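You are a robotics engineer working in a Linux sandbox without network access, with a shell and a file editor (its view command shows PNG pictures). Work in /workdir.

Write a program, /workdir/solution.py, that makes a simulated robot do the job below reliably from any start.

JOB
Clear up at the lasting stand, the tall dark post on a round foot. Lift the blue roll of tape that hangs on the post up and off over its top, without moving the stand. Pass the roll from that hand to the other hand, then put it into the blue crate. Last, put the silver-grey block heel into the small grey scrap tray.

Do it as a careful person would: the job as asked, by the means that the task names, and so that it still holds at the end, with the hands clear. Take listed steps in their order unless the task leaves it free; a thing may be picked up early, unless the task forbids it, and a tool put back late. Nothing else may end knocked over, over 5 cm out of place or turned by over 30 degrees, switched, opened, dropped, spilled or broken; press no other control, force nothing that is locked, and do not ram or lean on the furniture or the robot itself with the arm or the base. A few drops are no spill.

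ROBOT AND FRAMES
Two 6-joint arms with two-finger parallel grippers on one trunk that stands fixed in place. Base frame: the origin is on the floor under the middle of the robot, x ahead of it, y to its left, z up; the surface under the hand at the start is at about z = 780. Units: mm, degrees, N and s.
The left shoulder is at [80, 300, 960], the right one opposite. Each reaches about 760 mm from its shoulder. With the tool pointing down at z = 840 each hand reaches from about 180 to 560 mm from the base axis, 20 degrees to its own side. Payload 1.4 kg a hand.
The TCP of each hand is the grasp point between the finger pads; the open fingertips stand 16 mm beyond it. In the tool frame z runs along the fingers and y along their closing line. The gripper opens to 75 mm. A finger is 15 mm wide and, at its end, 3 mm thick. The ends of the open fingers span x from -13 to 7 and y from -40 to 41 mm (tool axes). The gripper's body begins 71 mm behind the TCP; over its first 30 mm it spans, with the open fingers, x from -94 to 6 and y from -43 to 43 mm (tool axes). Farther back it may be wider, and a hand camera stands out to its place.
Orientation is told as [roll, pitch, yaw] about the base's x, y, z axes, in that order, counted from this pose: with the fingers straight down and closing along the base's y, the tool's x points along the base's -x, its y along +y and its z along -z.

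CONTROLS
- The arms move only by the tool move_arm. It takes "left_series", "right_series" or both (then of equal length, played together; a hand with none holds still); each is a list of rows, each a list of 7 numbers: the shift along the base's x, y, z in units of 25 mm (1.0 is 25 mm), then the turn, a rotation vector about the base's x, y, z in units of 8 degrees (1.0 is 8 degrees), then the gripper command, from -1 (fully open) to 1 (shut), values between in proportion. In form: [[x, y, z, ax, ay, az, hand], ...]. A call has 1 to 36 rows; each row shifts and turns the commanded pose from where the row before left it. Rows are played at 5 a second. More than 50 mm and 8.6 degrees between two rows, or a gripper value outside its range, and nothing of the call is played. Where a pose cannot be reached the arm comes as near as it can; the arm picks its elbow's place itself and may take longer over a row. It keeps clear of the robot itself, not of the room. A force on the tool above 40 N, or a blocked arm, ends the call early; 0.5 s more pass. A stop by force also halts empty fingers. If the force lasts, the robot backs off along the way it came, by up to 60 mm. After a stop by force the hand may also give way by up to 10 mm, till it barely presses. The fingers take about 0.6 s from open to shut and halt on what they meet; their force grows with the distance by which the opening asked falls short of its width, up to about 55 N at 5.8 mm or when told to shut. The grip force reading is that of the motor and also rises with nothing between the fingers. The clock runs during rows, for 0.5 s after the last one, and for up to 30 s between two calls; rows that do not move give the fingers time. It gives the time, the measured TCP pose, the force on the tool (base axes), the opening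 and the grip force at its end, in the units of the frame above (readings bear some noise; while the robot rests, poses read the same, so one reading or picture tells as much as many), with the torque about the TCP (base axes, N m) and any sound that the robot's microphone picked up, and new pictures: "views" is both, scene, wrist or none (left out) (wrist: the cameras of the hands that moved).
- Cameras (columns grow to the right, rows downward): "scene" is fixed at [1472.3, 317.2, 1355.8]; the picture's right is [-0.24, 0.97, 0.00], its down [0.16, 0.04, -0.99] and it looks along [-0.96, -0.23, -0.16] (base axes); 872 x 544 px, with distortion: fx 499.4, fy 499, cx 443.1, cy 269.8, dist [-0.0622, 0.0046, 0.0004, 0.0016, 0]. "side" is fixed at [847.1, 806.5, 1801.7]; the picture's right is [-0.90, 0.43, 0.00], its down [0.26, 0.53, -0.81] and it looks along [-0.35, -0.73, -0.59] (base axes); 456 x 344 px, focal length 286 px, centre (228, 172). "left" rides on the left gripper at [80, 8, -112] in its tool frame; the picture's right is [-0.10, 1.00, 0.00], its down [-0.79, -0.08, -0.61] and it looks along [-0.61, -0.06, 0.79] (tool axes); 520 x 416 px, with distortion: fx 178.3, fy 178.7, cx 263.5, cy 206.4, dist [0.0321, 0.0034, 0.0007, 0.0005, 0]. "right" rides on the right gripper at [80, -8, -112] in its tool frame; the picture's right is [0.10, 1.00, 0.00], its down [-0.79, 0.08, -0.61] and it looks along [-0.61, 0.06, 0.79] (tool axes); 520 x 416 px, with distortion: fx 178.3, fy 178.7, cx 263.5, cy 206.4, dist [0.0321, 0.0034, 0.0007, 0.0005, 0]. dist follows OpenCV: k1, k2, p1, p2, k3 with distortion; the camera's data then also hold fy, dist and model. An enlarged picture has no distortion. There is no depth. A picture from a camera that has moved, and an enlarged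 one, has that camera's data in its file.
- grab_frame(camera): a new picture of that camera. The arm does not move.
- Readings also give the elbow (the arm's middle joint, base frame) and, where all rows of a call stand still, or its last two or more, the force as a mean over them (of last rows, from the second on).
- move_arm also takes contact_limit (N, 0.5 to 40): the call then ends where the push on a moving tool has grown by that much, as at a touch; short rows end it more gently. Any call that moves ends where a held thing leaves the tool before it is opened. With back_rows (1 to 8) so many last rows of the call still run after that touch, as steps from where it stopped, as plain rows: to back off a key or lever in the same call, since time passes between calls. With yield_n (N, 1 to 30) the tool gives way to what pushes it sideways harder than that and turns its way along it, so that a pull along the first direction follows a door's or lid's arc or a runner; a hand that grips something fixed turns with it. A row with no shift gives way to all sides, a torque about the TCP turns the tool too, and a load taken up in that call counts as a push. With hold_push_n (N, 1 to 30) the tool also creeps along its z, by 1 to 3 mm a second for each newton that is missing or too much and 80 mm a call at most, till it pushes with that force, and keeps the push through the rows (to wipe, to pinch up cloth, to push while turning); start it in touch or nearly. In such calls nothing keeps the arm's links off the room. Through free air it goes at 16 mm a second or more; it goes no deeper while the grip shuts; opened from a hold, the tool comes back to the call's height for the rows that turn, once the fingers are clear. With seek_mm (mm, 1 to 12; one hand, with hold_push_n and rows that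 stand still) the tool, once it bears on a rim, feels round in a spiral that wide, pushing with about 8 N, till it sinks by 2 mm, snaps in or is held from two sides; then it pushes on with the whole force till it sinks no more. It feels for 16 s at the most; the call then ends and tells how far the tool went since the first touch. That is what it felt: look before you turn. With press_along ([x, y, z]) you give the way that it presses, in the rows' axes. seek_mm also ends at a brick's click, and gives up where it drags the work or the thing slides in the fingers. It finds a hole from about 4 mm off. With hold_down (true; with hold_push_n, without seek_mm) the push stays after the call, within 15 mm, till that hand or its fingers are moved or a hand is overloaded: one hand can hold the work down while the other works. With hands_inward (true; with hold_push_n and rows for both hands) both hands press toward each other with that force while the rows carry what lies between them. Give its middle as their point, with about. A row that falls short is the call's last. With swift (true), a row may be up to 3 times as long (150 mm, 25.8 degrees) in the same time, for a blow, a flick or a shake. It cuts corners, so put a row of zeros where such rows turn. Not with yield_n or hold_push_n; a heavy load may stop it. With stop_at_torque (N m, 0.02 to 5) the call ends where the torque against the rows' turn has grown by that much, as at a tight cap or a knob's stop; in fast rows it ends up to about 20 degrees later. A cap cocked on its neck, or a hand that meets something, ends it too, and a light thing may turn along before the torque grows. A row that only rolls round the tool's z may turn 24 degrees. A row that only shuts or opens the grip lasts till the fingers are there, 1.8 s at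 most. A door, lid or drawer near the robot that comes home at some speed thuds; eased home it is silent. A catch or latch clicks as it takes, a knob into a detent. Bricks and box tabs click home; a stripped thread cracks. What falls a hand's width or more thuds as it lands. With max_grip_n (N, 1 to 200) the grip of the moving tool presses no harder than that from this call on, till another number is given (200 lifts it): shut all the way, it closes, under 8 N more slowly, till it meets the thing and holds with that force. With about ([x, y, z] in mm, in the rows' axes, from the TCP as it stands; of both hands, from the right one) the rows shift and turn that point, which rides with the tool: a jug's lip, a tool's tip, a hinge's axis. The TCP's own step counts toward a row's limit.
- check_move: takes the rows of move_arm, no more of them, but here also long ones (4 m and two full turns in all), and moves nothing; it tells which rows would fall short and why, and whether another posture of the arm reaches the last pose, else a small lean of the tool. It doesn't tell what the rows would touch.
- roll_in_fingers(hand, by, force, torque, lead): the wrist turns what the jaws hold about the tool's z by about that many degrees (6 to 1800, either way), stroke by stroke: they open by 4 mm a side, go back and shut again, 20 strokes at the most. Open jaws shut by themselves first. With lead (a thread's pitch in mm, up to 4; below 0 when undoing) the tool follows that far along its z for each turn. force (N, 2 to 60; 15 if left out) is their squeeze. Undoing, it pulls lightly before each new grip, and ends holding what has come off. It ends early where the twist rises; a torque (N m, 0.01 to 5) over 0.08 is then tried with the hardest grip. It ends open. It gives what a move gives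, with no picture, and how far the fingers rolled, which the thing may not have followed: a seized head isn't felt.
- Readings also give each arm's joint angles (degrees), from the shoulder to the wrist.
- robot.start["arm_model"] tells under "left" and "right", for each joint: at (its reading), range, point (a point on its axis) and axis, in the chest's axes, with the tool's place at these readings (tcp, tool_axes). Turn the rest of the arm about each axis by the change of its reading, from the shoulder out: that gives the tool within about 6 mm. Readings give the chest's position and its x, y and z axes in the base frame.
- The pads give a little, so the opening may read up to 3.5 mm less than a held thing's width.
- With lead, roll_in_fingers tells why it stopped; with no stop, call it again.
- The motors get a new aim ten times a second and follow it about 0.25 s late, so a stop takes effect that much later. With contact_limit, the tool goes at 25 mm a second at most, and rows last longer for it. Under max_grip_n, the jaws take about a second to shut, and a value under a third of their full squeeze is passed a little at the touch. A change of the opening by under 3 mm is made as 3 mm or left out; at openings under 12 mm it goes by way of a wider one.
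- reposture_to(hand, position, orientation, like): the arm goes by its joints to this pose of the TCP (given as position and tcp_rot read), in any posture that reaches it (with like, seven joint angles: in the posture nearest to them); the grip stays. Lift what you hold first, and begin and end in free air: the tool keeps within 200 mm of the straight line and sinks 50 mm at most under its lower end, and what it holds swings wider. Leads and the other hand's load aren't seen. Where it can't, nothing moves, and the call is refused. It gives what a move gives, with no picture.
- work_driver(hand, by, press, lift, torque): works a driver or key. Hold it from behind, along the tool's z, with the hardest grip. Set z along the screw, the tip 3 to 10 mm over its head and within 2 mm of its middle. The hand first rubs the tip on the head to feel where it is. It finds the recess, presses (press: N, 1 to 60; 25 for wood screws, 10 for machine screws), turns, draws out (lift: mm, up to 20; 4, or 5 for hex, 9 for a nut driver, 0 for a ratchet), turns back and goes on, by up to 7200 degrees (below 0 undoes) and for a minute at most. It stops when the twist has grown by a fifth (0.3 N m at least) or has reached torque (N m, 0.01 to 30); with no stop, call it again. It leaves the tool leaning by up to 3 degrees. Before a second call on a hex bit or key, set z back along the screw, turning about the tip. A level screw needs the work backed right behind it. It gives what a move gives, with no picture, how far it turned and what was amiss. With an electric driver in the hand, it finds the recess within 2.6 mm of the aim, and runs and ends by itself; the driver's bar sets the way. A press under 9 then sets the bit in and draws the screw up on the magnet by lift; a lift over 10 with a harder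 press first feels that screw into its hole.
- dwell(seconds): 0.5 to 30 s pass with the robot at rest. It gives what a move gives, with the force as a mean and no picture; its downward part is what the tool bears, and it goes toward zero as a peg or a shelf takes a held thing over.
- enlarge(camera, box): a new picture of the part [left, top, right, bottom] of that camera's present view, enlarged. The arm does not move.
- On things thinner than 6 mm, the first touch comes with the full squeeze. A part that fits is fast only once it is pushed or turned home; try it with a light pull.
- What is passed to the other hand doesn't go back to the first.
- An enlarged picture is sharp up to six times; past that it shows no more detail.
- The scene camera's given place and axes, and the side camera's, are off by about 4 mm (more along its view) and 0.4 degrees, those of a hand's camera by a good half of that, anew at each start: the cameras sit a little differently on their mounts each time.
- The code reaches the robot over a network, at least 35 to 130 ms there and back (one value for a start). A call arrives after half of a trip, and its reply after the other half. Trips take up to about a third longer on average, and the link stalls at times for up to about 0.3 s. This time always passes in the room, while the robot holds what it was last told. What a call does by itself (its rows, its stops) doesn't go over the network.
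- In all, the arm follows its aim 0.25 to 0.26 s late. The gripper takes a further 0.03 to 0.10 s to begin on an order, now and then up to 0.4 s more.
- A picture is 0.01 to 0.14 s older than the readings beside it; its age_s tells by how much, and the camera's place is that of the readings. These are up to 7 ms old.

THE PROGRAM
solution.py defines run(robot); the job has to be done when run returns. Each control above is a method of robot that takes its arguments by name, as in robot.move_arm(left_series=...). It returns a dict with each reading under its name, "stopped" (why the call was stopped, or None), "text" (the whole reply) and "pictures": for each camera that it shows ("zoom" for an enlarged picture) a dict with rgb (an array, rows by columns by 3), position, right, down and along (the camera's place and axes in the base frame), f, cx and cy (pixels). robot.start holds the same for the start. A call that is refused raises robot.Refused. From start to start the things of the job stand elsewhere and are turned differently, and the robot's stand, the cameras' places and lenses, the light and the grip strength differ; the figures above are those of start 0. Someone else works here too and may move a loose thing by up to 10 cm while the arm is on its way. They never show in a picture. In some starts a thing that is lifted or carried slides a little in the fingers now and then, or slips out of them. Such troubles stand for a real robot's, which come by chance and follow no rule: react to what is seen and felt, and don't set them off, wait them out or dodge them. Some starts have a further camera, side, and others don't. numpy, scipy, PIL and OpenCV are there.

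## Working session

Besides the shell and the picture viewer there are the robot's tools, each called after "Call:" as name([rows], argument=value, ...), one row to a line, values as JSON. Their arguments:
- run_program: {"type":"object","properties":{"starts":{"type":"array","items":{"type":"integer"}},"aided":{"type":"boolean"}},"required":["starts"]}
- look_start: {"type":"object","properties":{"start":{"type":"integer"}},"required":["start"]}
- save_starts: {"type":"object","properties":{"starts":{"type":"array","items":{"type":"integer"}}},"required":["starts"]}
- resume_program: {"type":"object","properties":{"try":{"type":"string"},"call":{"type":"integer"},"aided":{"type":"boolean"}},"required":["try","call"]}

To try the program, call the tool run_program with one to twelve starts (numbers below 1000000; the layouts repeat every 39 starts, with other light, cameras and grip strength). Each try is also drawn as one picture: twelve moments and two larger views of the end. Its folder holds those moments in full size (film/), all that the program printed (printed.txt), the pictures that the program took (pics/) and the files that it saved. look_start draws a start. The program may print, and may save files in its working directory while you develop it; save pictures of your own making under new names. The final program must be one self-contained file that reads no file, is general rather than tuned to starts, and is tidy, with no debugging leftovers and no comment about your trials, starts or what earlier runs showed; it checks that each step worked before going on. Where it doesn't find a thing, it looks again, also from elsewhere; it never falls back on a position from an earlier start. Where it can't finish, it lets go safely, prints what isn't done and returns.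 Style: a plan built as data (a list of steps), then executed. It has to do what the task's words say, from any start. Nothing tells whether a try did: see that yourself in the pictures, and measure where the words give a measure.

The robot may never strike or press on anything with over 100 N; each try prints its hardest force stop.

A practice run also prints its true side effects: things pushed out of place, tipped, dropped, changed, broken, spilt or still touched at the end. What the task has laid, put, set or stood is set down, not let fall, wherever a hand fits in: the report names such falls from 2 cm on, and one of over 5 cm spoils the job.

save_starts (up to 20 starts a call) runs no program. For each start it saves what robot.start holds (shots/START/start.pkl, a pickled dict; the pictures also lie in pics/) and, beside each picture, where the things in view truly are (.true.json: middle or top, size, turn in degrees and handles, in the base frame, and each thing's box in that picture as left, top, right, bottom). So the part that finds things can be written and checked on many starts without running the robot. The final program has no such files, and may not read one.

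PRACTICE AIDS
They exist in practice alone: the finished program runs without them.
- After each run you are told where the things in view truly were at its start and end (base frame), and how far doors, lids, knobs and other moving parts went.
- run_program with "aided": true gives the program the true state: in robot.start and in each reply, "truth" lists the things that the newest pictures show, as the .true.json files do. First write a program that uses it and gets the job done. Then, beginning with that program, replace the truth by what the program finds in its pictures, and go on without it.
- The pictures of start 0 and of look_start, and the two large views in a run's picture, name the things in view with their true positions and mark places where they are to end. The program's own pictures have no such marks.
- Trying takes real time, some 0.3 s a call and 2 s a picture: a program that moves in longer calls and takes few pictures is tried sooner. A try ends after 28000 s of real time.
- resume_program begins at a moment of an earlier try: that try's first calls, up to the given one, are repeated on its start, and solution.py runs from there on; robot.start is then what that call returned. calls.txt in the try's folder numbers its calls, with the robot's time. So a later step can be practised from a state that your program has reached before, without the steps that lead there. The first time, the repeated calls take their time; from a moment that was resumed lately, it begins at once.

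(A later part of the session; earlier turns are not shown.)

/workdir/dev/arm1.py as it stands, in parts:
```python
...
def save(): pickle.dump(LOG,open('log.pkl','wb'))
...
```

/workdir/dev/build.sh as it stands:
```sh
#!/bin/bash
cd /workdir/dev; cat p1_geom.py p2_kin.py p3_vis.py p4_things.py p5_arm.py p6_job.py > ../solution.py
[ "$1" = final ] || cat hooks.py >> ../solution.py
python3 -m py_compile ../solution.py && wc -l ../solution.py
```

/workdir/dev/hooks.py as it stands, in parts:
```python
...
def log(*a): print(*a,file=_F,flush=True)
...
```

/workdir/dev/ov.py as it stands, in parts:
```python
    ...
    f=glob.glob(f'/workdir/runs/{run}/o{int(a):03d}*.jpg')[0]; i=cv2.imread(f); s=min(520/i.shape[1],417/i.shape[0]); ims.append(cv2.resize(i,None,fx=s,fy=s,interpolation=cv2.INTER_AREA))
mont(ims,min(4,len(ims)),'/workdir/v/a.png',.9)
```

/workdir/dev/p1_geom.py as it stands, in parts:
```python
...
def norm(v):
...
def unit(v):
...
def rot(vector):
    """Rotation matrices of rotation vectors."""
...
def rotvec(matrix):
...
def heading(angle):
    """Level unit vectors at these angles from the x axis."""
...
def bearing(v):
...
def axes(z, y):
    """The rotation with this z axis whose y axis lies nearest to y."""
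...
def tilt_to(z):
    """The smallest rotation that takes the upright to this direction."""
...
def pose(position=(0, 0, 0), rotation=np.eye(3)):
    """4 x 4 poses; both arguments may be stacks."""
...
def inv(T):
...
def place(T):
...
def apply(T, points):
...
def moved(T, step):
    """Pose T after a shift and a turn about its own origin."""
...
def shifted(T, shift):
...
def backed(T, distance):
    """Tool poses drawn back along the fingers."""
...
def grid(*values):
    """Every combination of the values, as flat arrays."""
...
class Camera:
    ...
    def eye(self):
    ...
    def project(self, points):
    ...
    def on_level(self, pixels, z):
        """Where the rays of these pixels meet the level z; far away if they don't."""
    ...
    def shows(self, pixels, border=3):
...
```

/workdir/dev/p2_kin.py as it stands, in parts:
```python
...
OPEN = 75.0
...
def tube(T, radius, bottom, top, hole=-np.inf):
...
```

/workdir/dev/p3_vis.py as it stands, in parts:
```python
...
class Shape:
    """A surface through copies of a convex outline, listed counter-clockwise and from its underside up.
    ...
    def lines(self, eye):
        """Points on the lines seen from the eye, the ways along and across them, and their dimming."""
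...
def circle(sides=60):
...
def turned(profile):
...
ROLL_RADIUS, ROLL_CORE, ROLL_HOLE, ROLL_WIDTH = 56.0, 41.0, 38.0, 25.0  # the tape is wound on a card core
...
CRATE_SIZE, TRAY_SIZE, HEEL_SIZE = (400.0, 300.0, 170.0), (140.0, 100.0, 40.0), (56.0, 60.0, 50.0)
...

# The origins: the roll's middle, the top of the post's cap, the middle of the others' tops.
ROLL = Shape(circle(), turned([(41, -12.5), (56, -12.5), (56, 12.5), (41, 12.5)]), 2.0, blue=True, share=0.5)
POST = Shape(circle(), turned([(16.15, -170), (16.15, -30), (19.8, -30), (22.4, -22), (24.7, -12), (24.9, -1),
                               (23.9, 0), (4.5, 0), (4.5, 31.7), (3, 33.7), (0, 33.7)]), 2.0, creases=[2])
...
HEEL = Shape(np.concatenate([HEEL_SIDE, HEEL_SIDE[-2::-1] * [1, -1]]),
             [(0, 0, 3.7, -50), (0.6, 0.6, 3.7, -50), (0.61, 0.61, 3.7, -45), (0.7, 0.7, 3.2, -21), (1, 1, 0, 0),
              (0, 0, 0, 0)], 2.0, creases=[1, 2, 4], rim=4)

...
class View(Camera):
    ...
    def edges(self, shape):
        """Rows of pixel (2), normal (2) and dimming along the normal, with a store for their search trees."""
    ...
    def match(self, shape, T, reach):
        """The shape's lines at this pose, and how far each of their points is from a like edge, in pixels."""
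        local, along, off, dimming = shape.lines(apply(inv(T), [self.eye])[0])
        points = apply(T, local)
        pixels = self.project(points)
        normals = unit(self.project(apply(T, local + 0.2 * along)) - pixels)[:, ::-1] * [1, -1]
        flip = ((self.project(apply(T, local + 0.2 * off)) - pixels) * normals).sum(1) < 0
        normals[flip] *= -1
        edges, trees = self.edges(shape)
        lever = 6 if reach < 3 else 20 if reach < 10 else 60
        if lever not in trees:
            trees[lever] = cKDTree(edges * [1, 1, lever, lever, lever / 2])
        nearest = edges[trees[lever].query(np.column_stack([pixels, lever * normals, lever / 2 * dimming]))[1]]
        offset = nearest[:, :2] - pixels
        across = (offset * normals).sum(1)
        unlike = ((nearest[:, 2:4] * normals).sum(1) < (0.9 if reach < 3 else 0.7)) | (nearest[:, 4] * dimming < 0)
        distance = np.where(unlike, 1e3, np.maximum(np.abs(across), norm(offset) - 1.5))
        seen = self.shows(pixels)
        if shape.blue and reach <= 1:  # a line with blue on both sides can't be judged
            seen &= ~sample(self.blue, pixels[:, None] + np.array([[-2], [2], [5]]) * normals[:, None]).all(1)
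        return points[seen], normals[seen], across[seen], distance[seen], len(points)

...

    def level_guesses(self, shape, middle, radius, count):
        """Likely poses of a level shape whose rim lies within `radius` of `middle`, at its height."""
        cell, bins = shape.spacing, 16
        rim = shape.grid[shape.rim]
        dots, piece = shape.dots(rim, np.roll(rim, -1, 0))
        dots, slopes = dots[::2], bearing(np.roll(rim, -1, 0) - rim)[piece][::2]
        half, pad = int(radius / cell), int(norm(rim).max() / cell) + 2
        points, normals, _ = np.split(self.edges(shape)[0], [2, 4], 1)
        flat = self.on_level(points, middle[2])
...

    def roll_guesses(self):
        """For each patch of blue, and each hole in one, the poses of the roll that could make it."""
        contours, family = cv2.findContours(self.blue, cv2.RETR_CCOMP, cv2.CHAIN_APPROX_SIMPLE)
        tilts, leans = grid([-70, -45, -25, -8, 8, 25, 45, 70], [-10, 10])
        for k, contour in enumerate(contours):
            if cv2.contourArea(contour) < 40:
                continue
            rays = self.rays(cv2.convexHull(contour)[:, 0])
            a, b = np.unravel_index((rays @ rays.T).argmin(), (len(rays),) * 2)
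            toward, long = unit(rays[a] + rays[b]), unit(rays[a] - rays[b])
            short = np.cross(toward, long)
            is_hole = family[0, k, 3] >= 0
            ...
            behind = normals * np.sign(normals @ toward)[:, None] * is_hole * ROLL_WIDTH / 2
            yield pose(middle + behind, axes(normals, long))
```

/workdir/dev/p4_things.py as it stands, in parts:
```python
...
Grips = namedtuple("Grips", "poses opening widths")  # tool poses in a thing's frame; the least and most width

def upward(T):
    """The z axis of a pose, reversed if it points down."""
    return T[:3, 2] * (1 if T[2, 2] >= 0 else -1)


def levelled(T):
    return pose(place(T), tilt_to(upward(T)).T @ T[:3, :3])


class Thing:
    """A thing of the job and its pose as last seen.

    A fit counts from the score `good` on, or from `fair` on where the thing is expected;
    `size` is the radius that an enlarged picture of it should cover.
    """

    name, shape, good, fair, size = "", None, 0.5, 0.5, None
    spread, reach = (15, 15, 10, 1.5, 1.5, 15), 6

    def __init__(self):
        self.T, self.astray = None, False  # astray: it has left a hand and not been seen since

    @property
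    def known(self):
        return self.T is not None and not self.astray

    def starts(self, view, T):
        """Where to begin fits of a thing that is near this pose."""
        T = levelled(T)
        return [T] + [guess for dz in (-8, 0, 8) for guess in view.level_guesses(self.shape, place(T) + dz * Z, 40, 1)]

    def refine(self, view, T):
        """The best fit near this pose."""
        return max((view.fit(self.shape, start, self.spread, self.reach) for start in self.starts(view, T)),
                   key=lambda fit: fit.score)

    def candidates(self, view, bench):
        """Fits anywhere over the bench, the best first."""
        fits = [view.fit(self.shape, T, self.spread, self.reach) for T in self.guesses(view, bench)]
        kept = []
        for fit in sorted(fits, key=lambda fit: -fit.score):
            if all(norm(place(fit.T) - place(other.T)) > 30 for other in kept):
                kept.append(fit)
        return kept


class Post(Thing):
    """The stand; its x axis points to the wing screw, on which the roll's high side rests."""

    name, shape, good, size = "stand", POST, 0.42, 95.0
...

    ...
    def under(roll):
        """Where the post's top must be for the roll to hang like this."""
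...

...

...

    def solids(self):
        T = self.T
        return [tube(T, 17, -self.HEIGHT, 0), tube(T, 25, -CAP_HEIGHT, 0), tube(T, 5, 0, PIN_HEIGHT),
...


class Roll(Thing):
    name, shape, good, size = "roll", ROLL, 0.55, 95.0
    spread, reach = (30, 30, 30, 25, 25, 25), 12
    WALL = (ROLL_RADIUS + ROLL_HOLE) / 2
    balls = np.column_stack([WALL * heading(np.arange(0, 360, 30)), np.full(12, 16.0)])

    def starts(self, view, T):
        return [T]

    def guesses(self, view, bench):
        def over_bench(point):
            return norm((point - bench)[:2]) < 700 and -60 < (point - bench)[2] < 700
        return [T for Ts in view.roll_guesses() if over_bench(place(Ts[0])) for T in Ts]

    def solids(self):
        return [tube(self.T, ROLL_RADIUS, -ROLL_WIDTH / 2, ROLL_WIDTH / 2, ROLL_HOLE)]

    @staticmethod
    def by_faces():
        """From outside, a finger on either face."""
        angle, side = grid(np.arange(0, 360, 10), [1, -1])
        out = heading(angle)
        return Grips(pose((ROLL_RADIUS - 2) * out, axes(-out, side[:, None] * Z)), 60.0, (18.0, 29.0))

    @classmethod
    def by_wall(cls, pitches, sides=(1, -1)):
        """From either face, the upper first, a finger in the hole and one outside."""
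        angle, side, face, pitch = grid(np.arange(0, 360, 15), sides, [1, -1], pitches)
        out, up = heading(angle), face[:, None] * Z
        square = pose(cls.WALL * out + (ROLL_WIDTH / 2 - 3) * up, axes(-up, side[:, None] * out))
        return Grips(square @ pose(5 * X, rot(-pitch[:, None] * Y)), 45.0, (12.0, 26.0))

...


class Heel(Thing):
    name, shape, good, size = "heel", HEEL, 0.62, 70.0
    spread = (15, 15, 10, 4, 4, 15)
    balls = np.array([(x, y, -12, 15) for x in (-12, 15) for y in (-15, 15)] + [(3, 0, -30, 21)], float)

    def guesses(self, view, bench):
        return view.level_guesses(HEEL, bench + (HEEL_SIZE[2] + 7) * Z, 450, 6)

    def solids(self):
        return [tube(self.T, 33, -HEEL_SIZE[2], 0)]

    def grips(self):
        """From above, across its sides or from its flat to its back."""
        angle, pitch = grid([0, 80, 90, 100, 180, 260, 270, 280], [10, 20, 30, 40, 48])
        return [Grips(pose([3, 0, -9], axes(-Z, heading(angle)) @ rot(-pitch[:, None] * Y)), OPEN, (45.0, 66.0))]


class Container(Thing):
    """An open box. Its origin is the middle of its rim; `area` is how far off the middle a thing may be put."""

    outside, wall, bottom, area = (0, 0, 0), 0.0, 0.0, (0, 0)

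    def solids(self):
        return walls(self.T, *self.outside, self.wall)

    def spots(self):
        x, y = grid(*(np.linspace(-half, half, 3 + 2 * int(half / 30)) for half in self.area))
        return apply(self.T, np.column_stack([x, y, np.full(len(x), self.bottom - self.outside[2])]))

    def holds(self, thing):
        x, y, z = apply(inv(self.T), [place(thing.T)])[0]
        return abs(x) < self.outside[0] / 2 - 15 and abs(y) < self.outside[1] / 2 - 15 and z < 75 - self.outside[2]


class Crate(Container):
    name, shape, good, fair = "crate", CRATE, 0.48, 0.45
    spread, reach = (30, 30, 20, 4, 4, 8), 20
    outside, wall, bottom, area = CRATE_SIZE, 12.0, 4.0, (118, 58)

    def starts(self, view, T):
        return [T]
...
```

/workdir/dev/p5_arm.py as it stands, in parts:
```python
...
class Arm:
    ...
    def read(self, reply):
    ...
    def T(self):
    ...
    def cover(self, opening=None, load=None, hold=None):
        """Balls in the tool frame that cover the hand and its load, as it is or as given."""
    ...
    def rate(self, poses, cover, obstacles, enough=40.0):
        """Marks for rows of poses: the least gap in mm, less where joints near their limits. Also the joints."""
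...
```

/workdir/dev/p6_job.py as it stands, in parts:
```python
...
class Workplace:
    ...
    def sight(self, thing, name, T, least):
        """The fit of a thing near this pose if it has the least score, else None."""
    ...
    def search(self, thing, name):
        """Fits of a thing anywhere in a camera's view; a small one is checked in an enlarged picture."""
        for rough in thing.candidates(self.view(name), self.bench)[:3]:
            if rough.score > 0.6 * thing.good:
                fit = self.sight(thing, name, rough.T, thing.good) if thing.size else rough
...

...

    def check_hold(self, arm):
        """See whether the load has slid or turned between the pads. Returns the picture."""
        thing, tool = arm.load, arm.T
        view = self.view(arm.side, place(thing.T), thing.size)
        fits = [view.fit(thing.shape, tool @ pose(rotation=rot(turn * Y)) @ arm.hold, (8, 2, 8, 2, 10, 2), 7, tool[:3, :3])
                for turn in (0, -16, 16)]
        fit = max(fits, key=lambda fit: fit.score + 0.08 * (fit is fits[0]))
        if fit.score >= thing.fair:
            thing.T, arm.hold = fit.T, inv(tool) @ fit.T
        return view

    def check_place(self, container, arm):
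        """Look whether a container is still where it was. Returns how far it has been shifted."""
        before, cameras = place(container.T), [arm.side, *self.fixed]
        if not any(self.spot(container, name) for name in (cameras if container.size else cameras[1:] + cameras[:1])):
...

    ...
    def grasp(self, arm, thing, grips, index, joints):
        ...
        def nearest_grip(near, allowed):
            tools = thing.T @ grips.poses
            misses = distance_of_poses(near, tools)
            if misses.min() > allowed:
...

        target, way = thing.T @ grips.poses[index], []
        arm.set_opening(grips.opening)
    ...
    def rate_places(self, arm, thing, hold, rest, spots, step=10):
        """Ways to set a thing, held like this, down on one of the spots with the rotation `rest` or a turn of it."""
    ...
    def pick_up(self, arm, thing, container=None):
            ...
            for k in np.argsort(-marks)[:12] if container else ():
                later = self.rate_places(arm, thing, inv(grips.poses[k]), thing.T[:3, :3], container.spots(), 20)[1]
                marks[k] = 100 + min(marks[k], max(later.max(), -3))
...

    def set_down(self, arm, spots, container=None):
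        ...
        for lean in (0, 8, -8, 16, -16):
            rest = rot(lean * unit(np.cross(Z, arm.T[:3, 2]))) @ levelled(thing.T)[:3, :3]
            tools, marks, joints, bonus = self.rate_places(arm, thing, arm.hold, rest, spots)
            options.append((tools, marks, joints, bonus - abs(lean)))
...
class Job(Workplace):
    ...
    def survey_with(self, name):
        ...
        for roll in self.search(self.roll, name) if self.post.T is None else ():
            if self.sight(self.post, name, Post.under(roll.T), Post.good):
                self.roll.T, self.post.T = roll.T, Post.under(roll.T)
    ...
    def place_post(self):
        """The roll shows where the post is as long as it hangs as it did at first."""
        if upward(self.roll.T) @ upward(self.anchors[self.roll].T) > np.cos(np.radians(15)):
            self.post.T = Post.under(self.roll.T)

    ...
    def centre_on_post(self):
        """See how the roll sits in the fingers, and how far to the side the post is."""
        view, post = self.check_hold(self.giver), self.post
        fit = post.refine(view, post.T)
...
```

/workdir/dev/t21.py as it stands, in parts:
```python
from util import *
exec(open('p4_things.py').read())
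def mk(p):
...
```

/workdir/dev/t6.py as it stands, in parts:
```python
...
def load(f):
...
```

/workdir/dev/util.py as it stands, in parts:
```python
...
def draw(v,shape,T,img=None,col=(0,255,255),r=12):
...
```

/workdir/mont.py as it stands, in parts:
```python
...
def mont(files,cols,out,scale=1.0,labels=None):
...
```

```bash
cd /workdir/dev; mkdir -p old2 && cp p*.py hooks.py old2/; rm -f p3_ring.py; python3 - <<'E'
import re
def sub(f,a,b,n=1):
    s=open(f).read(); assert s.count(a)>=1,(f,a[:50]); assert n==0 or s.count(a)==n,(f,a[:50],s.count(a)); open(f,'w').write(s.replace(a,b))
f='p3_vis.py'
sub(f,'''# The origins: the roll's middle, the top of the post's cap, the middle of the others' tops.
ROLL = Shape(circle(), turned([(41, -12.5), (56, -12.5), (56, 12.5), (41, 12.5)]), 2.0, blue=True, share=0.5)
''','''# The origins: the middle of the roll and of the heel, the top of the post's cap, the middle of a container's rim.
TAPE_PROFILE = [(41, -12.5), (56, -12.5), (56, 12.5), (41, 12.5)]
TAPE = Shape(circle(), turned(TAPE_PROFILE), 2.0, blue=True, share=0.5)
ROLL = Shape(circle(), turned([(38, -12.5), *TAPE_PROFILE, (38, 12.5)]), 2.0, creases=[1, 2, 3, 4])
''')
sub(f,'''             [(0, 0, 3.7, -50), (0.6, 0.6, 3.7, -50), (0.61, 0.61, 3.7, -45), (0.7, 0.7, 3.2, -21), (1, 1, 0, 0),
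              (0, 0, 0, 0)], 2.0, creases=[1, 2, 4], rim=4)''','''             [(0, 0, 0.7, -25), (0.6, 0.6, 0.7, -25), (0.61, 0.61, 0.7, -20), (0.7, 0.7, 0.2, 4), (1, 1, -3, 25),
              (0, 0, -3, 25)], 2.0, creases=[1, 2, 4], rim=4)''')
s=open(f).read()
a=s.index('    def level_guesses'); b=s.index('    def roll_guesses')
s=s[:a]+'''    def best_shifts(self, shape, templates, middle, radius, count):
        """Slide templates over the edges as cast on the level of `middle`; yields the best ones' indices and shifts.

        A template is a set of points on that level, counted from `middle`, and the slope of its line at each.
        """
        cell, bins = shape.spacing, 16
        half, pad = int(radius / cell), int(max(np.abs(dots).max() for dots, _ in templates) / cell) + 2
        points, normals, _ = np.split(self.edges(shape)[0], [2, 4], 1)
        flat = self.on_level(points, middle[2])
        slope = bearing(self.on_level(points + normals[:, ::-1] * [-1, 1], middle[2]) - flat)
        cells = np.rint((flat - middle)[:, :2] / cell).astype(int) + half + pad
        size = 2 * (half + pad) + 1
        inside = ((cells >= 0) & (cells < size)).all(1)
        maps = np.ones((bins, size, size), np.uint8)
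        for nudge in (-0.5, 0.5):
            maps[(np.rint(slope[inside] * bins / 180 + nudge).astype(int) % bins, *cells[inside].T)] = 0
        maps = np.exp(-np.minimum([cv2.distanceTransform(m, cv2.DIST_L2, 3) for m in maps], 9) ** 2 / 4)
        maps -= 0.7 * maps.mean(0)
        scores = np.zeros((len(templates), 2 * half + 1, 2 * half + 1), np.float32)
        for score, (dots, slopes) in zip(scores, templates):
            for (i, j, _), b in zip(np.rint(dots / cell).astype(int) + pad, np.rint(slopes * bins / 180).astype(int)):
                score += maps[b % bins, i:i + 2 * half + 1, j:j + 2 * half + 1]
            score /= np.sqrt(len(dots))
        for _ in range(count):
            k, i, j = np.unravel_index(scores.argmax(), scores.shape)
            yield k, cell * np.array([i - half, j - half, 0])
            scores[max(k - 3, 0):k + 4, max(i - 6, 0):i + 7, max(j - 6, 0):j + 7] = -np.inf

    def upright_guesses(self, shape, middle, radius, count):
        """Likely poses of an upright shape within `radius` of `middle`, at its height; it is told by its rim."""
        rim = shape.grid[shape.rim]
        lift, ahead = rim[0, 2] * Z, np.roll(rim, -1, 0)
        dots, piece = shape.dots(rim - lift, ahead - lift)
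        yaws = np.arange(0, 360 if shape is HEEL else 180, np.degrees(2 * shape.spacing / norm(dots).max()))
        templates = [(dots[::2] @ rot(yaw * Z).T, bearing(ahead - rim)[piece[::2]] + yaw) for yaw in yaws]
        return [pose(middle + shift, rot(yaws[k] * Z))
                for k, shift in self.best_shifts(shape, templates, middle + lift, radius, count)]

    def turned_guesses(self, shape, turns, middle, radius, count):
        """Likely poses of a shape that has one of these rotations; the radius has to be small."""
        templates = []
        for turn in turns:
            local, along, *_ = shape.lines((self.eye - middle) @ turn)
            dots, ahead = (self.on_level(self.project(middle + p[::2] @ turn.T), middle[2])
                           for p in (local, local + along))
            templates.append((np.clip(dots - middle, -120, 120), bearing(ahead - dots)))
        return [pose(middle + shift, turns[k]) for k, shift in self.best_shifts(shape, templates, middle, radius, count)]

'''+s[b:]
open(f,'w').write(s)

f='p4_things.py'
sub(f,'''def levelled(T):
    return pose(place(T), tilt_to(upward(T)).T @ T[:3, :3])
''','''def levelled(T, ups=(Z, -Z)):
    """The nearest pose in which one of these directions of its own points straight up."""
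    ups = np.array(ups) @ T[:3, :3].T
    return pose(place(T), tilt_to(ups[ups[:, 2].argmax()]).T @ T[:3, :3])
''')
s=open(f).read()
a=s.index('class Thing:'); b=s.index('class Post(')
s=s[:a]+'''class Thing:
    """A thing of the job and its pose as last seen.

    A fit counts from the score `good` on, or from `fair` on where the thing is expected;
    `size` is the radius that an enlarged picture of it should cover.
    """

    name, shape, good, fair, size = "", None, 0.5, 0.5, None
    spread, reach = (15, 15, 10, 1.5, 1.5, 15), 6
    ups = (Z, -Z)  # the directions of its own that can point up when it lies still

    def __init__(self):
        self.T, self.astray = None, False  # astray: it has left a hand and not been seen since

    @property
    def known(self):
        return self.T is not None and not self.astray

    @property
    def frame(self):
        """The frame that its grips are given in."""
        return self.T

    def fit(self, view, T):
        return view.fit(self.shape, T, self.spread, self.reach)

    def starts(self, view, T):
        """Where to begin fits of a thing that is near this pose."""
        nearby = [view.upright_guesses(self.shape, place(T) + dz * Z, 40, 1)[0] for dz in (-8, 0, 8)]
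        return [levelled(T, self.ups), *nearby]

    def refine(self, view, T):
        """The best fit near this pose."""
        return best_of(self.fit(view, start) for start in self.starts(view, T))

    def candidates(self, view, bench):
        """Fits anywhere over the bench, the best first."""
        kept = []
        for fit in sorted(self.rough_fits(view, bench), key=lambda fit: -fit.score):
            if all(norm(place(fit.T) - place(other.T)) > 30 for other in kept):
                kept.append(fit)
        return kept

    def rough_fits(self, view, bench):
        return [self.fit(view, T) for T in self.guesses(view, bench)]


'''+s[b:]
a=s.index('class Roll('); b=s.index('    def solids(self):\n        return [tube(self.T, ROLL_RADIUS')
s=s[:a]+'''class Roll(Thing):
    name, shape, good, fair, size = "roll", ROLL, 0.58, 0.52, 95.0
    spread, reach = (30, 30, 30, 25, 25, 25), 4
    WALL = (ROLL_RADIUS + ROLL_HOLE) / 2
    balls = np.column_stack([WALL * heading(np.arange(0, 360, 30)), np.full(12, 16.0)])

    @staticmethod
    def hangs(T, within=10):
        """Whether it is tilted as it is when it rests on the post's wing screw."""
        return abs(norm(rotvec(tilt_to(upward(T)))) - 41) < within

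    def outline_fit(self, view, T):
        return view.fit(TAPE, T, self.spread, 12)

    def starts(self, view, T):
        """Its outline hardly tells to which side it leans, so both are tried."""
        ray = unit(place(T) - view.eye)
        long, open_by = unit(np.cross(ray, T[:3, 2])), np.degrees(np.arcsin(ray @ T[:3, 2]))
        leaning = [pose(place(T), rot(tilt * long) @ T[:3, :3]) for tilt in (0, -12, 12, 2 * open_by)]
        return [T] + [self.outline_fit(view, start).T for start in leaning]

    def rough_fits(self, view, bench):
        def possible(T):
            height = (place(T) - bench)[2]
            on_post = abs(height - Post.HEIGHT + 45) < 100
            return norm((place(T) - bench)[:2]) < 700 and (on_post or self.T is not None and -60 < height < 700)
        fits = [self.outline_fit(view, T) for Ts in view.roll_guesses() if possible(Ts[0]) for T in Ts]
        return [fit for fit in fits if possible(fit.T) and (self.T is not None or self.hangs(fit.T, 20))]

'''+s[b:]
a=s.index('class Heel('); b=s.index('class Container(')
s=s[:a]+'''class Heel(Thing):
    name, shape, good, size = "heel", HEEL, 0.62, 70.0
    spread = (15, 15, 10, 4, 4, 15)
    ups = (Z, -Z, unit([-1, 0, 0.15]), *unit(0.27 * Z - heading(np.arange(72, 289, 36))))
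    balls = np.array([(x, y, 13, 15) for x in (-15, 12) for y in (-15, 15)] + [(0, 0, -5, 21)], float)

    @property
    def frame(self):
        """Upright, and turned with its flat side or, if it lies on a side, with its axis."""
        x, _, z = self.T[:3, :3].T
        return pose(place(self.T), rot(bearing(x if abs(z[2]) > 0.7 else z) * Z))

    def fit(self, view, T):
        return view.fit(HEEL, T, self.spread if abs(T[2, 2]) > 0.7 else (15, 15, 10, 15, 15, 15), self.reach)

    def toppled_guesses(self, view, middle, radius, count):
        turns = rot(np.arange(0, 360, 15)[:, None] * Z) @ np.swapaxes(axes(self.ups[1:], X + Y), 1, 2)[:, None]
        in_view = view.shows(view.project(middle), -40) and view.eye[2] > middle[2] + 40
        return view.turned_guesses(HEEL, turns.reshape(-1, 3, 3), middle, radius, count) if in_view else []

    def starts(self, view, T):
        return super().starts(view, T) + ([T, *self.toppled_guesses(view, place(T), 30, 4)] if T[2, 2] < 0.7 else [])

    def guesses(self, view, bench):
        """It stands on the bench or the stand's foot, or has toppled near where it was last."""
        level = bench + (HEEL_SIZE[2] / 2 + 7) * Z
        guesses = view.upright_guesses(HEEL, level, 450, 6)
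        for x, y in zip(*grid([-120, 0, 120], [-120, 0, 120])) if self.T is not None else ():
            guesses += self.toppled_guesses(view, np.array([self.T[0, 3] + x, self.T[1, 3] + y, level[2]]), 64, 3)
        return guesses

    def solids(self):
        return [tube(self.T, 33, -HEEL_SIZE[2] / 2, HEEL_SIZE[2] / 2)]

    def grips(self):
        """From above, and deep, since it tapers and would drop out of the fingertips if it slid."""
        angle, pitch = grid([-10, 0, 10, 80, 90, 100, 170, 180, 190, 260, 270, 280], [10, 20, 30, 40, 48])
        return [Grips(pose(7 * Z, axes(-Z, heading(angle)) @ rot(-pitch[:, None] * Y)), OPEN, (28.0, 66.0))]


'''+s[b:]
s=s.replace('level_guesses','upright_guesses')
s=s.replace('''def upward(T):''','''def best_of(fits):
    return max(fits, key=lambda fit: fit.score)


def upward(T):''')
open(f,'w').write(s)

f='p6_job.py'
s=open(f).read()
a=s.index('    def check_hold'); b=s.index('    def check_place')
s=s[:a]+'''    def check_hold(self, arm):
        """See whether the load has slid or turned between the pads. Returns the picture and the fit, if it is fair."""
        thing, tool = arm.load, arm.T
        view = self.view(arm.side, place(thing.T), thing.size)
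        fit, *others = (view.fit(thing.shape, shifted(tool @ pose(rotation=rot(turn * Y)) @ arm.hold, -drop * Z),
                                 (8, 3, 8, 5, 10, 5), 4, tool[:3, :3])
                        for drop, turn in zip(*grid([0, 8, 16], [0, -14, 14])))
        fit = best_of([fit._replace(score=fit.score + 0.05), *others])
        if fit.score < thing.fair:
            return view, None
        thing.T, arm.hold = fit.T, inv(tool) @ fit.T
        return view, fit

'''+s[b:]
open(f,'w').write(s)
sub(f,'tools = thing.T @ grips.poses\n            misses','tools = thing.frame @ grips.poses\n            misses')
sub(f,'target, way = thing.T @ grips.poses[index], []','target, way = thing.frame @ grips.poses[index], []')
sub(f,'''            tools = thing.T @ grips.poses
            marks, joints = arm.rate(np.stack([backed(tools, 80), tools, shifted''','''            tools = thing.frame @ grips.poses
            marks, joints = arm.rate(np.stack([backed(tools, 80), tools, shifted''')
sub(f,'''later = self.rate_places(arm, thing, inv(grips.poses[k]), thing.T[:3, :3], container.spots(), 20)[1]''','''later = self.rate_places(arm, thing, inv(tools[k]) @ thing.T, thing.T[:3, :3], container.spots(), 20)[1]''')
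sub(f,'@ levelled(thing.T)[:3, :3]\n            tools, marks','@ levelled(thing.T, thing.ups)[:3, :3]\n            tools, marks')
sub(f,'view, post = self.check_hold(self.giver), self.post','view, post = self.check_hold(self.giver)[0], self.post')
sub(f,'''        if upward(self.roll.T) @ upward(self.anchors[self.roll].T) > np.cos(np.radians(15)):
''','''        if Roll.hangs(self.roll.T):
''')
sub(f,'''            if self.sight(self.post, name, Post.under(roll.T), Post.good):''','''            if Roll.hangs(roll.T) and self.sight(self.post, name, Post.under(roll.T), Post.good):''')
sub(f,'self.bench)[:3]:\n            if rough','self.bench)[:4]:\n            if rough')
E
./build.sh; cat > t24.py <<'E'
# roll: refine on all logged pictures, old vs new
from t21 import *
R=Roll(); rows=[]
for run in sorted(glob.glob('/workdir/runs/01[0-2]*')):
    P,J=pickle.load(open(run+'/log.pkl','rb'))
    for p in P:
        if 'ROLL' in p['fits'] and p['who'].startswith('sight'):
            v=mk(p); T0,T1,s=p['fits']['ROLL']; t=time.time(); f=R.refine(v,T0)
            rows.append((run[-11:].lstrip('/'),p['n'],p['name'],p['who'][6:24],round(s,2),round(f.score,2),round(norm(place(f.T)-place(T1)),1),upward(f.T).round(2).tolist(),time.time()-t))
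print(np.mean([r[-1] for r in rows]),len(rows))
for r in rows:
    if r[5]<.66 or r[6]>8 or (r[2] in('scene','side') and r[4]<.8): print(*r[:-1])
E
OMP_NUM_THREADS=1 python3 t24.py
```

```text
1567 ../solution.py
0.46831166918684797 205
011_start6 19 right spot<calibrate 0.42 0.55 6.5 [-0.51, -0.45, 0.73]
011_start6 21 right search<spot 0.43 0.56 2.7 [-0.52, -0.45, 0.73]
011_start9 7 scene search<survey_with 0.25 0.38 2.8 [-0.27, -0.47, 0.84]
011_start9 9 side search<survey_with 0.76 0.77 1.0 [-0.45, -0.48, 0.75]
012_start11 7 scene search<survey_with 0.62 0.69 2.5 [-0.4, -0.5, 0.77]
012_start11 59 left search<spot 0.21 0.28 12.5 [0.06, 0.61, 0.79]
012_start11 60 left search<spot 0.4 0.43 18.5 [0.06, 0.51, 0.86]
012_start11 61 left search<spot 0.54 0.83 19.1 [0.08, 0.11, 0.99]
012_start13 24 right search<spot 0.3 0.42 2.0 [-0.33, -0.61, 0.72]
012_start13 38 right grasp<take_hanging 0.43 0.88 15.3 [-0.47, -0.47, 0.75]
012_start15 7 scene search<survey_with 0.47 0.76 11.6 [-0.01, 0.18, 0.98]
012_start15 8 scene search<survey_with 0.75 0.79 0.9 [-0.46, -0.49, 0.75]
012_start16 7 scene search<survey_with 0.66 0.82 4.4 [-0.0, 0.13, 0.99]
012_start16 9 scene search<survey_with 0.56 0.8 8.1 [-0.45, -0.49, 0.75]
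012_start16 26 right search<spot 0.42 0.51 0.7 [-0.34, -0.57, 0.75]
012_start18 7 scene search<survey_with 0.76 0.74 24.3 [-0.01, 0.14, 0.99]
012_start18 9 scene search<survey_with 0.25 0.7 2.8 [-0.46, -0.48, 0.75]
012_start18 10 scene search<survey_with 0.34 0.25 6.5 [0.05, 0.02, 1.0]
012_start18 66 left grasp<offer_and_ta 0.18 0.76 8.6 [-0.01, 0.09, 1.0]
012_start19 56 left spot<grasp 0.18 0.86 10.4 [0.02, 0.12, 0.99]
012_start19 58 left search<spot 0.88 0.86 24.2 [-0.01, -0.7, 0.72]
012_start20 61 left grasp<offer_and_ta 0.34 0.72 9.1 [-0.01, 0.07, 1.0]
```

```bash
cd /workdir/dev; cat > t25.py <<'E'
from t21 import *
R=Roll(); ims=[]
for a in sys.argv[1:]:
    if '_' in a: P,J=pickle.load(open('/workdir/runs/'+a+'/log.pkl','rb')); continue
    p=[p for p in P if p['n']==int(a)][0]; v=mk(p); f=R.refine(v,p['fits']['ROLL'][0]); i=draw(v,ROLL,f.T); cv2.putText(i,'%s %.2f'%(a,f.score),(4,20),0,.7,(0,255,0),2)
    s=min(520/i.shape[1],417/i.shape[0]); ims.append(cv2.resize(i,None,fx=s,fy=s,interpolation=cv2.INTER_AREA))
mont(ims,3,'/workdir/v/a.png',1)
E
OMP_NUM_THREADS=1 python3 t25.py 011_start6 19 011_start9 7 012_start13 24 012_start16 26 7 012_start19 58 && echo ok
```

```text
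ok
```

View /workdir/v/a.png

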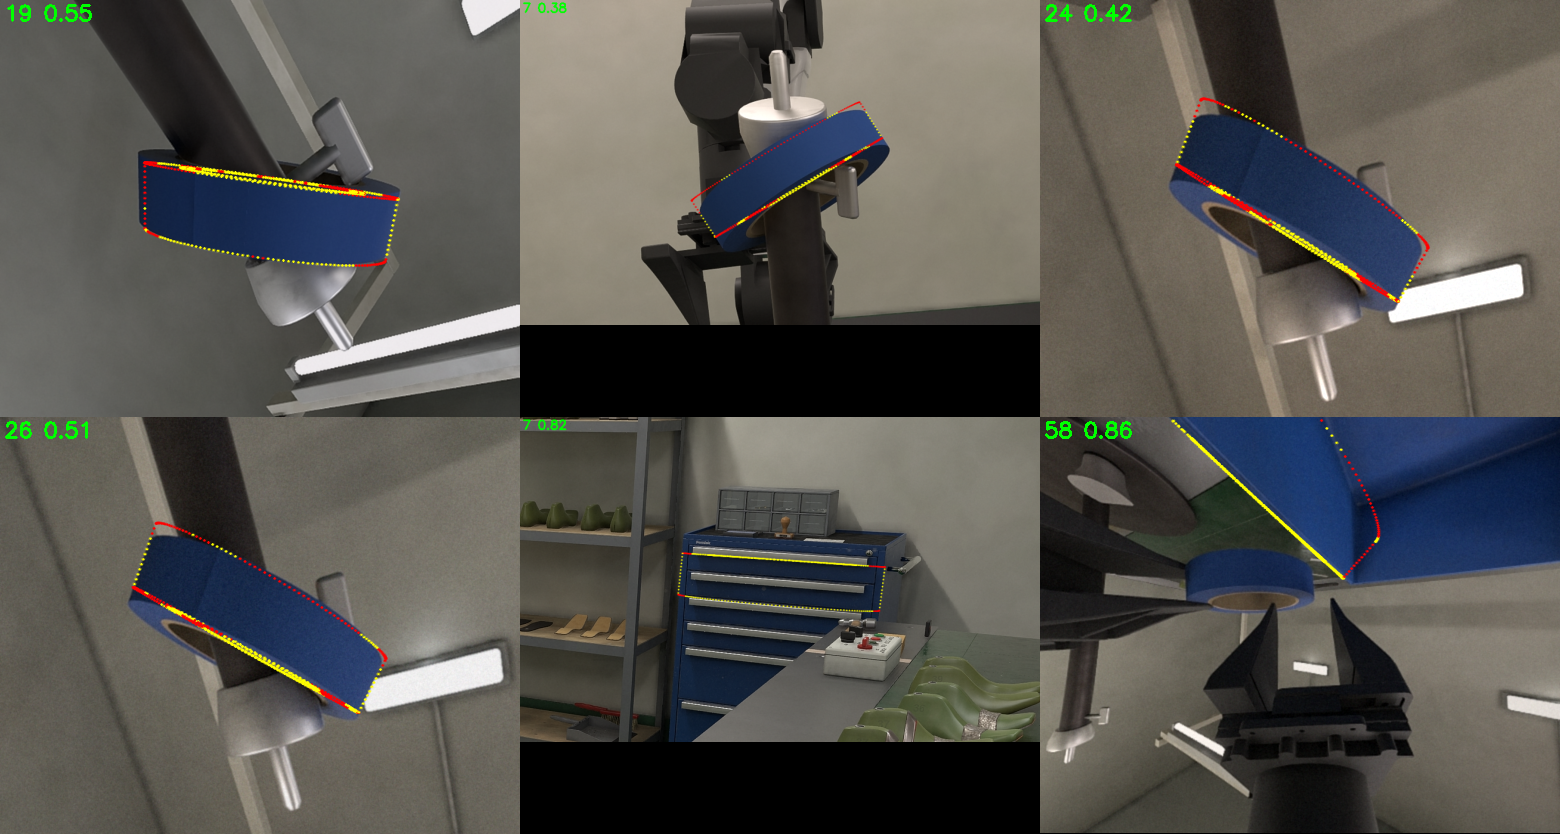

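```bash
cd /workdir/dev; cat > ed.py <<'E'
def sub(f,a,b,n=1):
    s=open(f).read(); assert s.count(a)>=1,(f,a[:50]); assert n==0 or s.count(a)==n,(f,a[:50],s.count(a)); open(f,'w').write(s.replace(a,b))
def between(f,a,b,new):
    s=open(f).read(); i=s.index(a); j=s.index(b,i); open(f,'w').write(s[:i]+new+s[j:])
E
python3 - <<'E'
from ed import *
f='p3_vis.py'
sub(f,'''        local, along, off, dimming = shape.lines(apply(inv(T), [self.eye])[0])
        points = apply(T, local)
''','''        lines = shape.lines(apply(inv(T), [self.eye])[0])
        cells = self.project(apply(T, lines[0])) // (shape.spacing * self.f / norm(place(T) - self.eye))
        apart = np.unique(cells @ [1, 1e5], return_index=True)[1]  # lines that fall together count once
        local, along, off, dimming = (values[apart] for values in lines)
        points = apply(T, local)
''')
between(f,'TAPE_PROFILE =','POST =','''ROLL = Shape(circle(), turned([(38, -12.5), (41, -12.5), (56, -12.5), (56, 12.5), (41, 12.5), (38, 12.5)]),
             2.0, creases=[1, 2, 3, 4])
ROLL_OUTLINE = Shape(circle(), turned([(0, -12.5), (56, -12.5), (56, 12.5), (0, 12.5)]), 2.0, blue=True)
''')
f='p4_things.py'
sub(f,'view.fit(TAPE,','view.fit(ROLL_OUTLINE,')
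sub(f,'''        fits = [self.outline_fit(view, T) for Ts in view.roll_guesses() if possible(Ts[0]) for T in Ts]
''','''        fits = [self.fit(view, T if is_hole else self.outline_fit(view, T).T)
                for is_hole, Ts in view.roll_guesses() if possible(Ts[0]) for T in Ts]
''')
sub('p3_vis.py','yield pose(middle + behind','yield is_hole, pose(middle + behind')
sub('p4_things.py','''        leaning = [pose(place(T), rot(tilt * long) @ T[:3, :3]) for tilt in (0, -12, 12, 2 * open_by)]
        return [T] + [self.outline_fit(view, start).T for start in leaning]''','''        leaning = [pose(place(T), rot(tilt * long) @ T[:3, :3]) for tilt in (0, -12, 12, 2 * open_by)]
        return [T] + [self.outline_fit(view, start).T for start in leaning]''')
E
OMP_NUM_THREADS=1 python3 t24.py
```

```text
0.4206688438973776 205
010_start35 81 left spot<put_into 0.77 0.47 7.9 [-0.08, 0.04, 1.0]
011_start6 21 right search<spot 0.43 0.59 6.8 [-0.51, -0.45, 0.73]
011_start9 7 scene search<survey_with 0.25 0.39 6.0 [-0.28, -0.49, 0.82]
011_start9 9 side search<survey_with 0.76 0.77 1.0 [-0.45, -0.48, 0.75]
012_start11 7 scene search<survey_with 0.62 0.71 1.9 [-0.45, -0.48, 0.75]
012_start11 59 left search<spot 0.21 0.44 49.8 [-0.14, 0.49, 0.86]
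012_start11 60 left search<spot 0.4 0.39 7.3 [0.07, 0.47, 0.88]
012_start11 61 left search<spot 0.54 0.87 19.1 [0.08, 0.11, 0.99]
012_start13 24 right search<spot 0.3 0.46 6.8 [-0.33, -0.58, 0.75]
012_start13 38 right grasp<take_hanging 0.43 0.9 15.4 [-0.47, -0.47, 0.75]
012_start15 7 scene search<survey_with 0.47 0.77 5.5 [-0.01, 0.18, 0.98]
012_start15 8 scene search<survey_with 0.75 0.8 0.8 [-0.46, -0.49, 0.75]
012_start16 7 scene search<survey_with 0.66 0.78 6.7 [-0.01, 0.13, 0.99]
012_start16 9 scene search<survey_with 0.56 0.81 8.1 [-0.45, -0.49, 0.75]
012_start16 26 right search<spot 0.42 0.52 0.6 [-0.35, -0.55, 0.76]
012_start18 7 scene search<survey_with 0.76 0.8 26.5 [-0.01, 0.14, 0.99]
012_start18 9 scene search<survey_with 0.25 0.74 2.9 [-0.46, -0.48, 0.75]
012_start18 10 scene search<survey_with 0.34 0.26 6.4 [0.05, 0.04, 1.0]
012_start18 66 left grasp<offer_and_ta 0.18 0.79 8.6 [-0.01, 0.1, 1.0]
012_start19 56 left spot<grasp 0.18 0.88 10.4 [0.02, 0.12, 0.99]
012_start19 58 left search<spot 0.88 0.45 99.9 [0.21, -0.06, 0.98]
012_start20 61 left grasp<offer_and_ta 0.34 0.76 9.0 [-0.01, 0.07, 1.0]
```

```bash
cd /workdir/dev; cat > t26.py <<'E'
from t21 import *
R=Roll(); rng=np.random.default_rng(int(sys.argv[1])); S=[]
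TAPE=Shape(circle(), turned([(41, -12.5), (56, -12.5), (56, 12.5), (41, 12.5)]), 2.0, blue=True)
import os
if not os.path.exists('/tmp/rolls.pkl'):
  for run in sorted(glob.glob('/workdir/runs/01[0-2]*')):
    P,J=pickle.load(open(run+'/log.pkl','rb'))
    for p in P:
        if 'ROLL' in p['fits'] and p['who'].startswith('sight'):
            v=mk(p); T0,T1,s=p['fits']['ROLL']; f=R.refine(v,T1)
            if f.score<.66:
                for k in range(40): f=best_of([f,v.fit(ROLL,moved(T1,rng.normal(0,[6,6,6,12,12,12])),R.spread,6)])
                print(run[-10:],p['n'],round(f.score,2),upward(f.T).round(2).tolist())
            if f.score>.6 and abs(upward(f.T)[2]-.99)>.02*(p['name']=='scene'): S.append((p,f))
  pickle.dump(S,open('/tmp/rolls.pkl','wb'))
S=pickle.load(open('/tmp/rolls.pkl','rb')); out=[]
for p,f in S[int(sys.argv[1])::2]:
    v=mk(p); T=moved(f.T,rng.normal(0,[9,9,9,8,8,8])); ray=unit(place(T)-v.eye)
    long,open_by=unit(np.cross(ray,T[:3,2])),np.degrees(np.arcsin(ray@T[:3,2]))
    L=[pose(place(T),rot(t*long)@T[:3,:3]) for t in (0,-15,15,2*open_by)]
    def ok(g): return norm(place(g.T)-place(f.T))<3 and abs(g.T[:3,2]@f.T[:3,2])>.998
    row=[ok(R.fit(v,T))]
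    for sh,re in ((ROLL,10),(ROLL,20),(ROLL_OUTLINE,12),(ROLL_OUTLINE,25),(TAPE,12)):
        row+=[ok(R.fit(v,v.fit(sh,l,R.spread,re).T)) for l in L]
    out.append(row)
np.save('/tmp/o%s.npy'%sys.argv[1],out)
E
OMP_NUM_THREADS=1 python3 t26.py 0 & (sleep 150; OMP_NUM_THREADS=1 python3 t26.py 1); wait; python3 - <<'E'
import numpy as np, itertools
o=np.concatenate([np.load('/tmp/o%d.npy'%k) for k in (0,1)]); names=['plain']+[a+b for a in ('R10','R20','O12','O25','T12') for b in ('_0','_-','_+','_m')]
print(len(o),dict(zip(names,o.mean(0).round(2)))); got=o[:,0].copy()
for _ in range(7):
    k=(o|got[:,None]).mean(0).argmax(); got|=o[:,k]; print(names[k],got.mean().round(3))
E
```

```text
011_start5 19 0.81 [-0.43, -0.47, 0.77]
011_start6 21 0.74 [-0.46, -0.49, 0.74]
011_start9 7 0.68 [-0.45, -0.48, 0.76]
12_start11 59 0.62 [0.01, 0.58, 0.82]
12_start11 60 0.68 [0.02, 0.45, 0.89]
12_start11 81 0.74 [0.1, 0.05, 0.99]
12_start12 62 0.77 [-0.04, 0.14, 0.99]
12_start13 22 0.76 [-0.46, -0.49, 0.74]
12_start13 24 0.75 [-0.46, -0.49, 0.74]
12_start16 24 0.52 [-0.34, -0.55, 0.76]
12_start16 26 0.76 [-0.44, -0.48, 0.76]
12_start18 9 0.57 [-0.38, -0.51, 0.77]
12_start18 10 0.43 [0.03, 0.48, 0.88]
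12_start18 66 0.79 [-0.01, 0.1, 1.0]
12_start19 56 0.44 [0.02, 0.08, 1.0]
12_start19 58 0.6 [-0.03, -0.68, 0.73]
12_start28 63 0.82 [0.07, 0.02, 1.0]
198 {'plain': np.float64(0.06), 'R10_0': np.float64(0.24), 'R10_-': np.float64(0.13), 'R10_+': np.float64(0.13), 'R10_m': np.float64(0.12), 'R20_0': np.float64(0.32), 'R20_-': np.float64(0.15), 'R20_+': np.float64(0.15), 'R20_m': np.float64(0.13), 'O12_0': np.float64(0.76), 'O12_-': np.float64(0.69), 'O12_+': np.float64(0.77), 'O12_m': np.float64(0.3), 'O25_0': np.float64(0.75), 'O25_-': np.float64(0.68), 'O25_+': np.float64(0.74), 'O25_m': np.float64(0.28), 'T12_0': np.float64(0.86), 'T12_-': np.float64(0.73), 'T12_+': np.float64(0.84), 'T12_m': np.float64(0.33)}
T12_0 0.869
O12_+ 0.919
T12_+ 0.939
T12_- 0.949
R10_- 0.955
plain 0.955
plain 0.955
```

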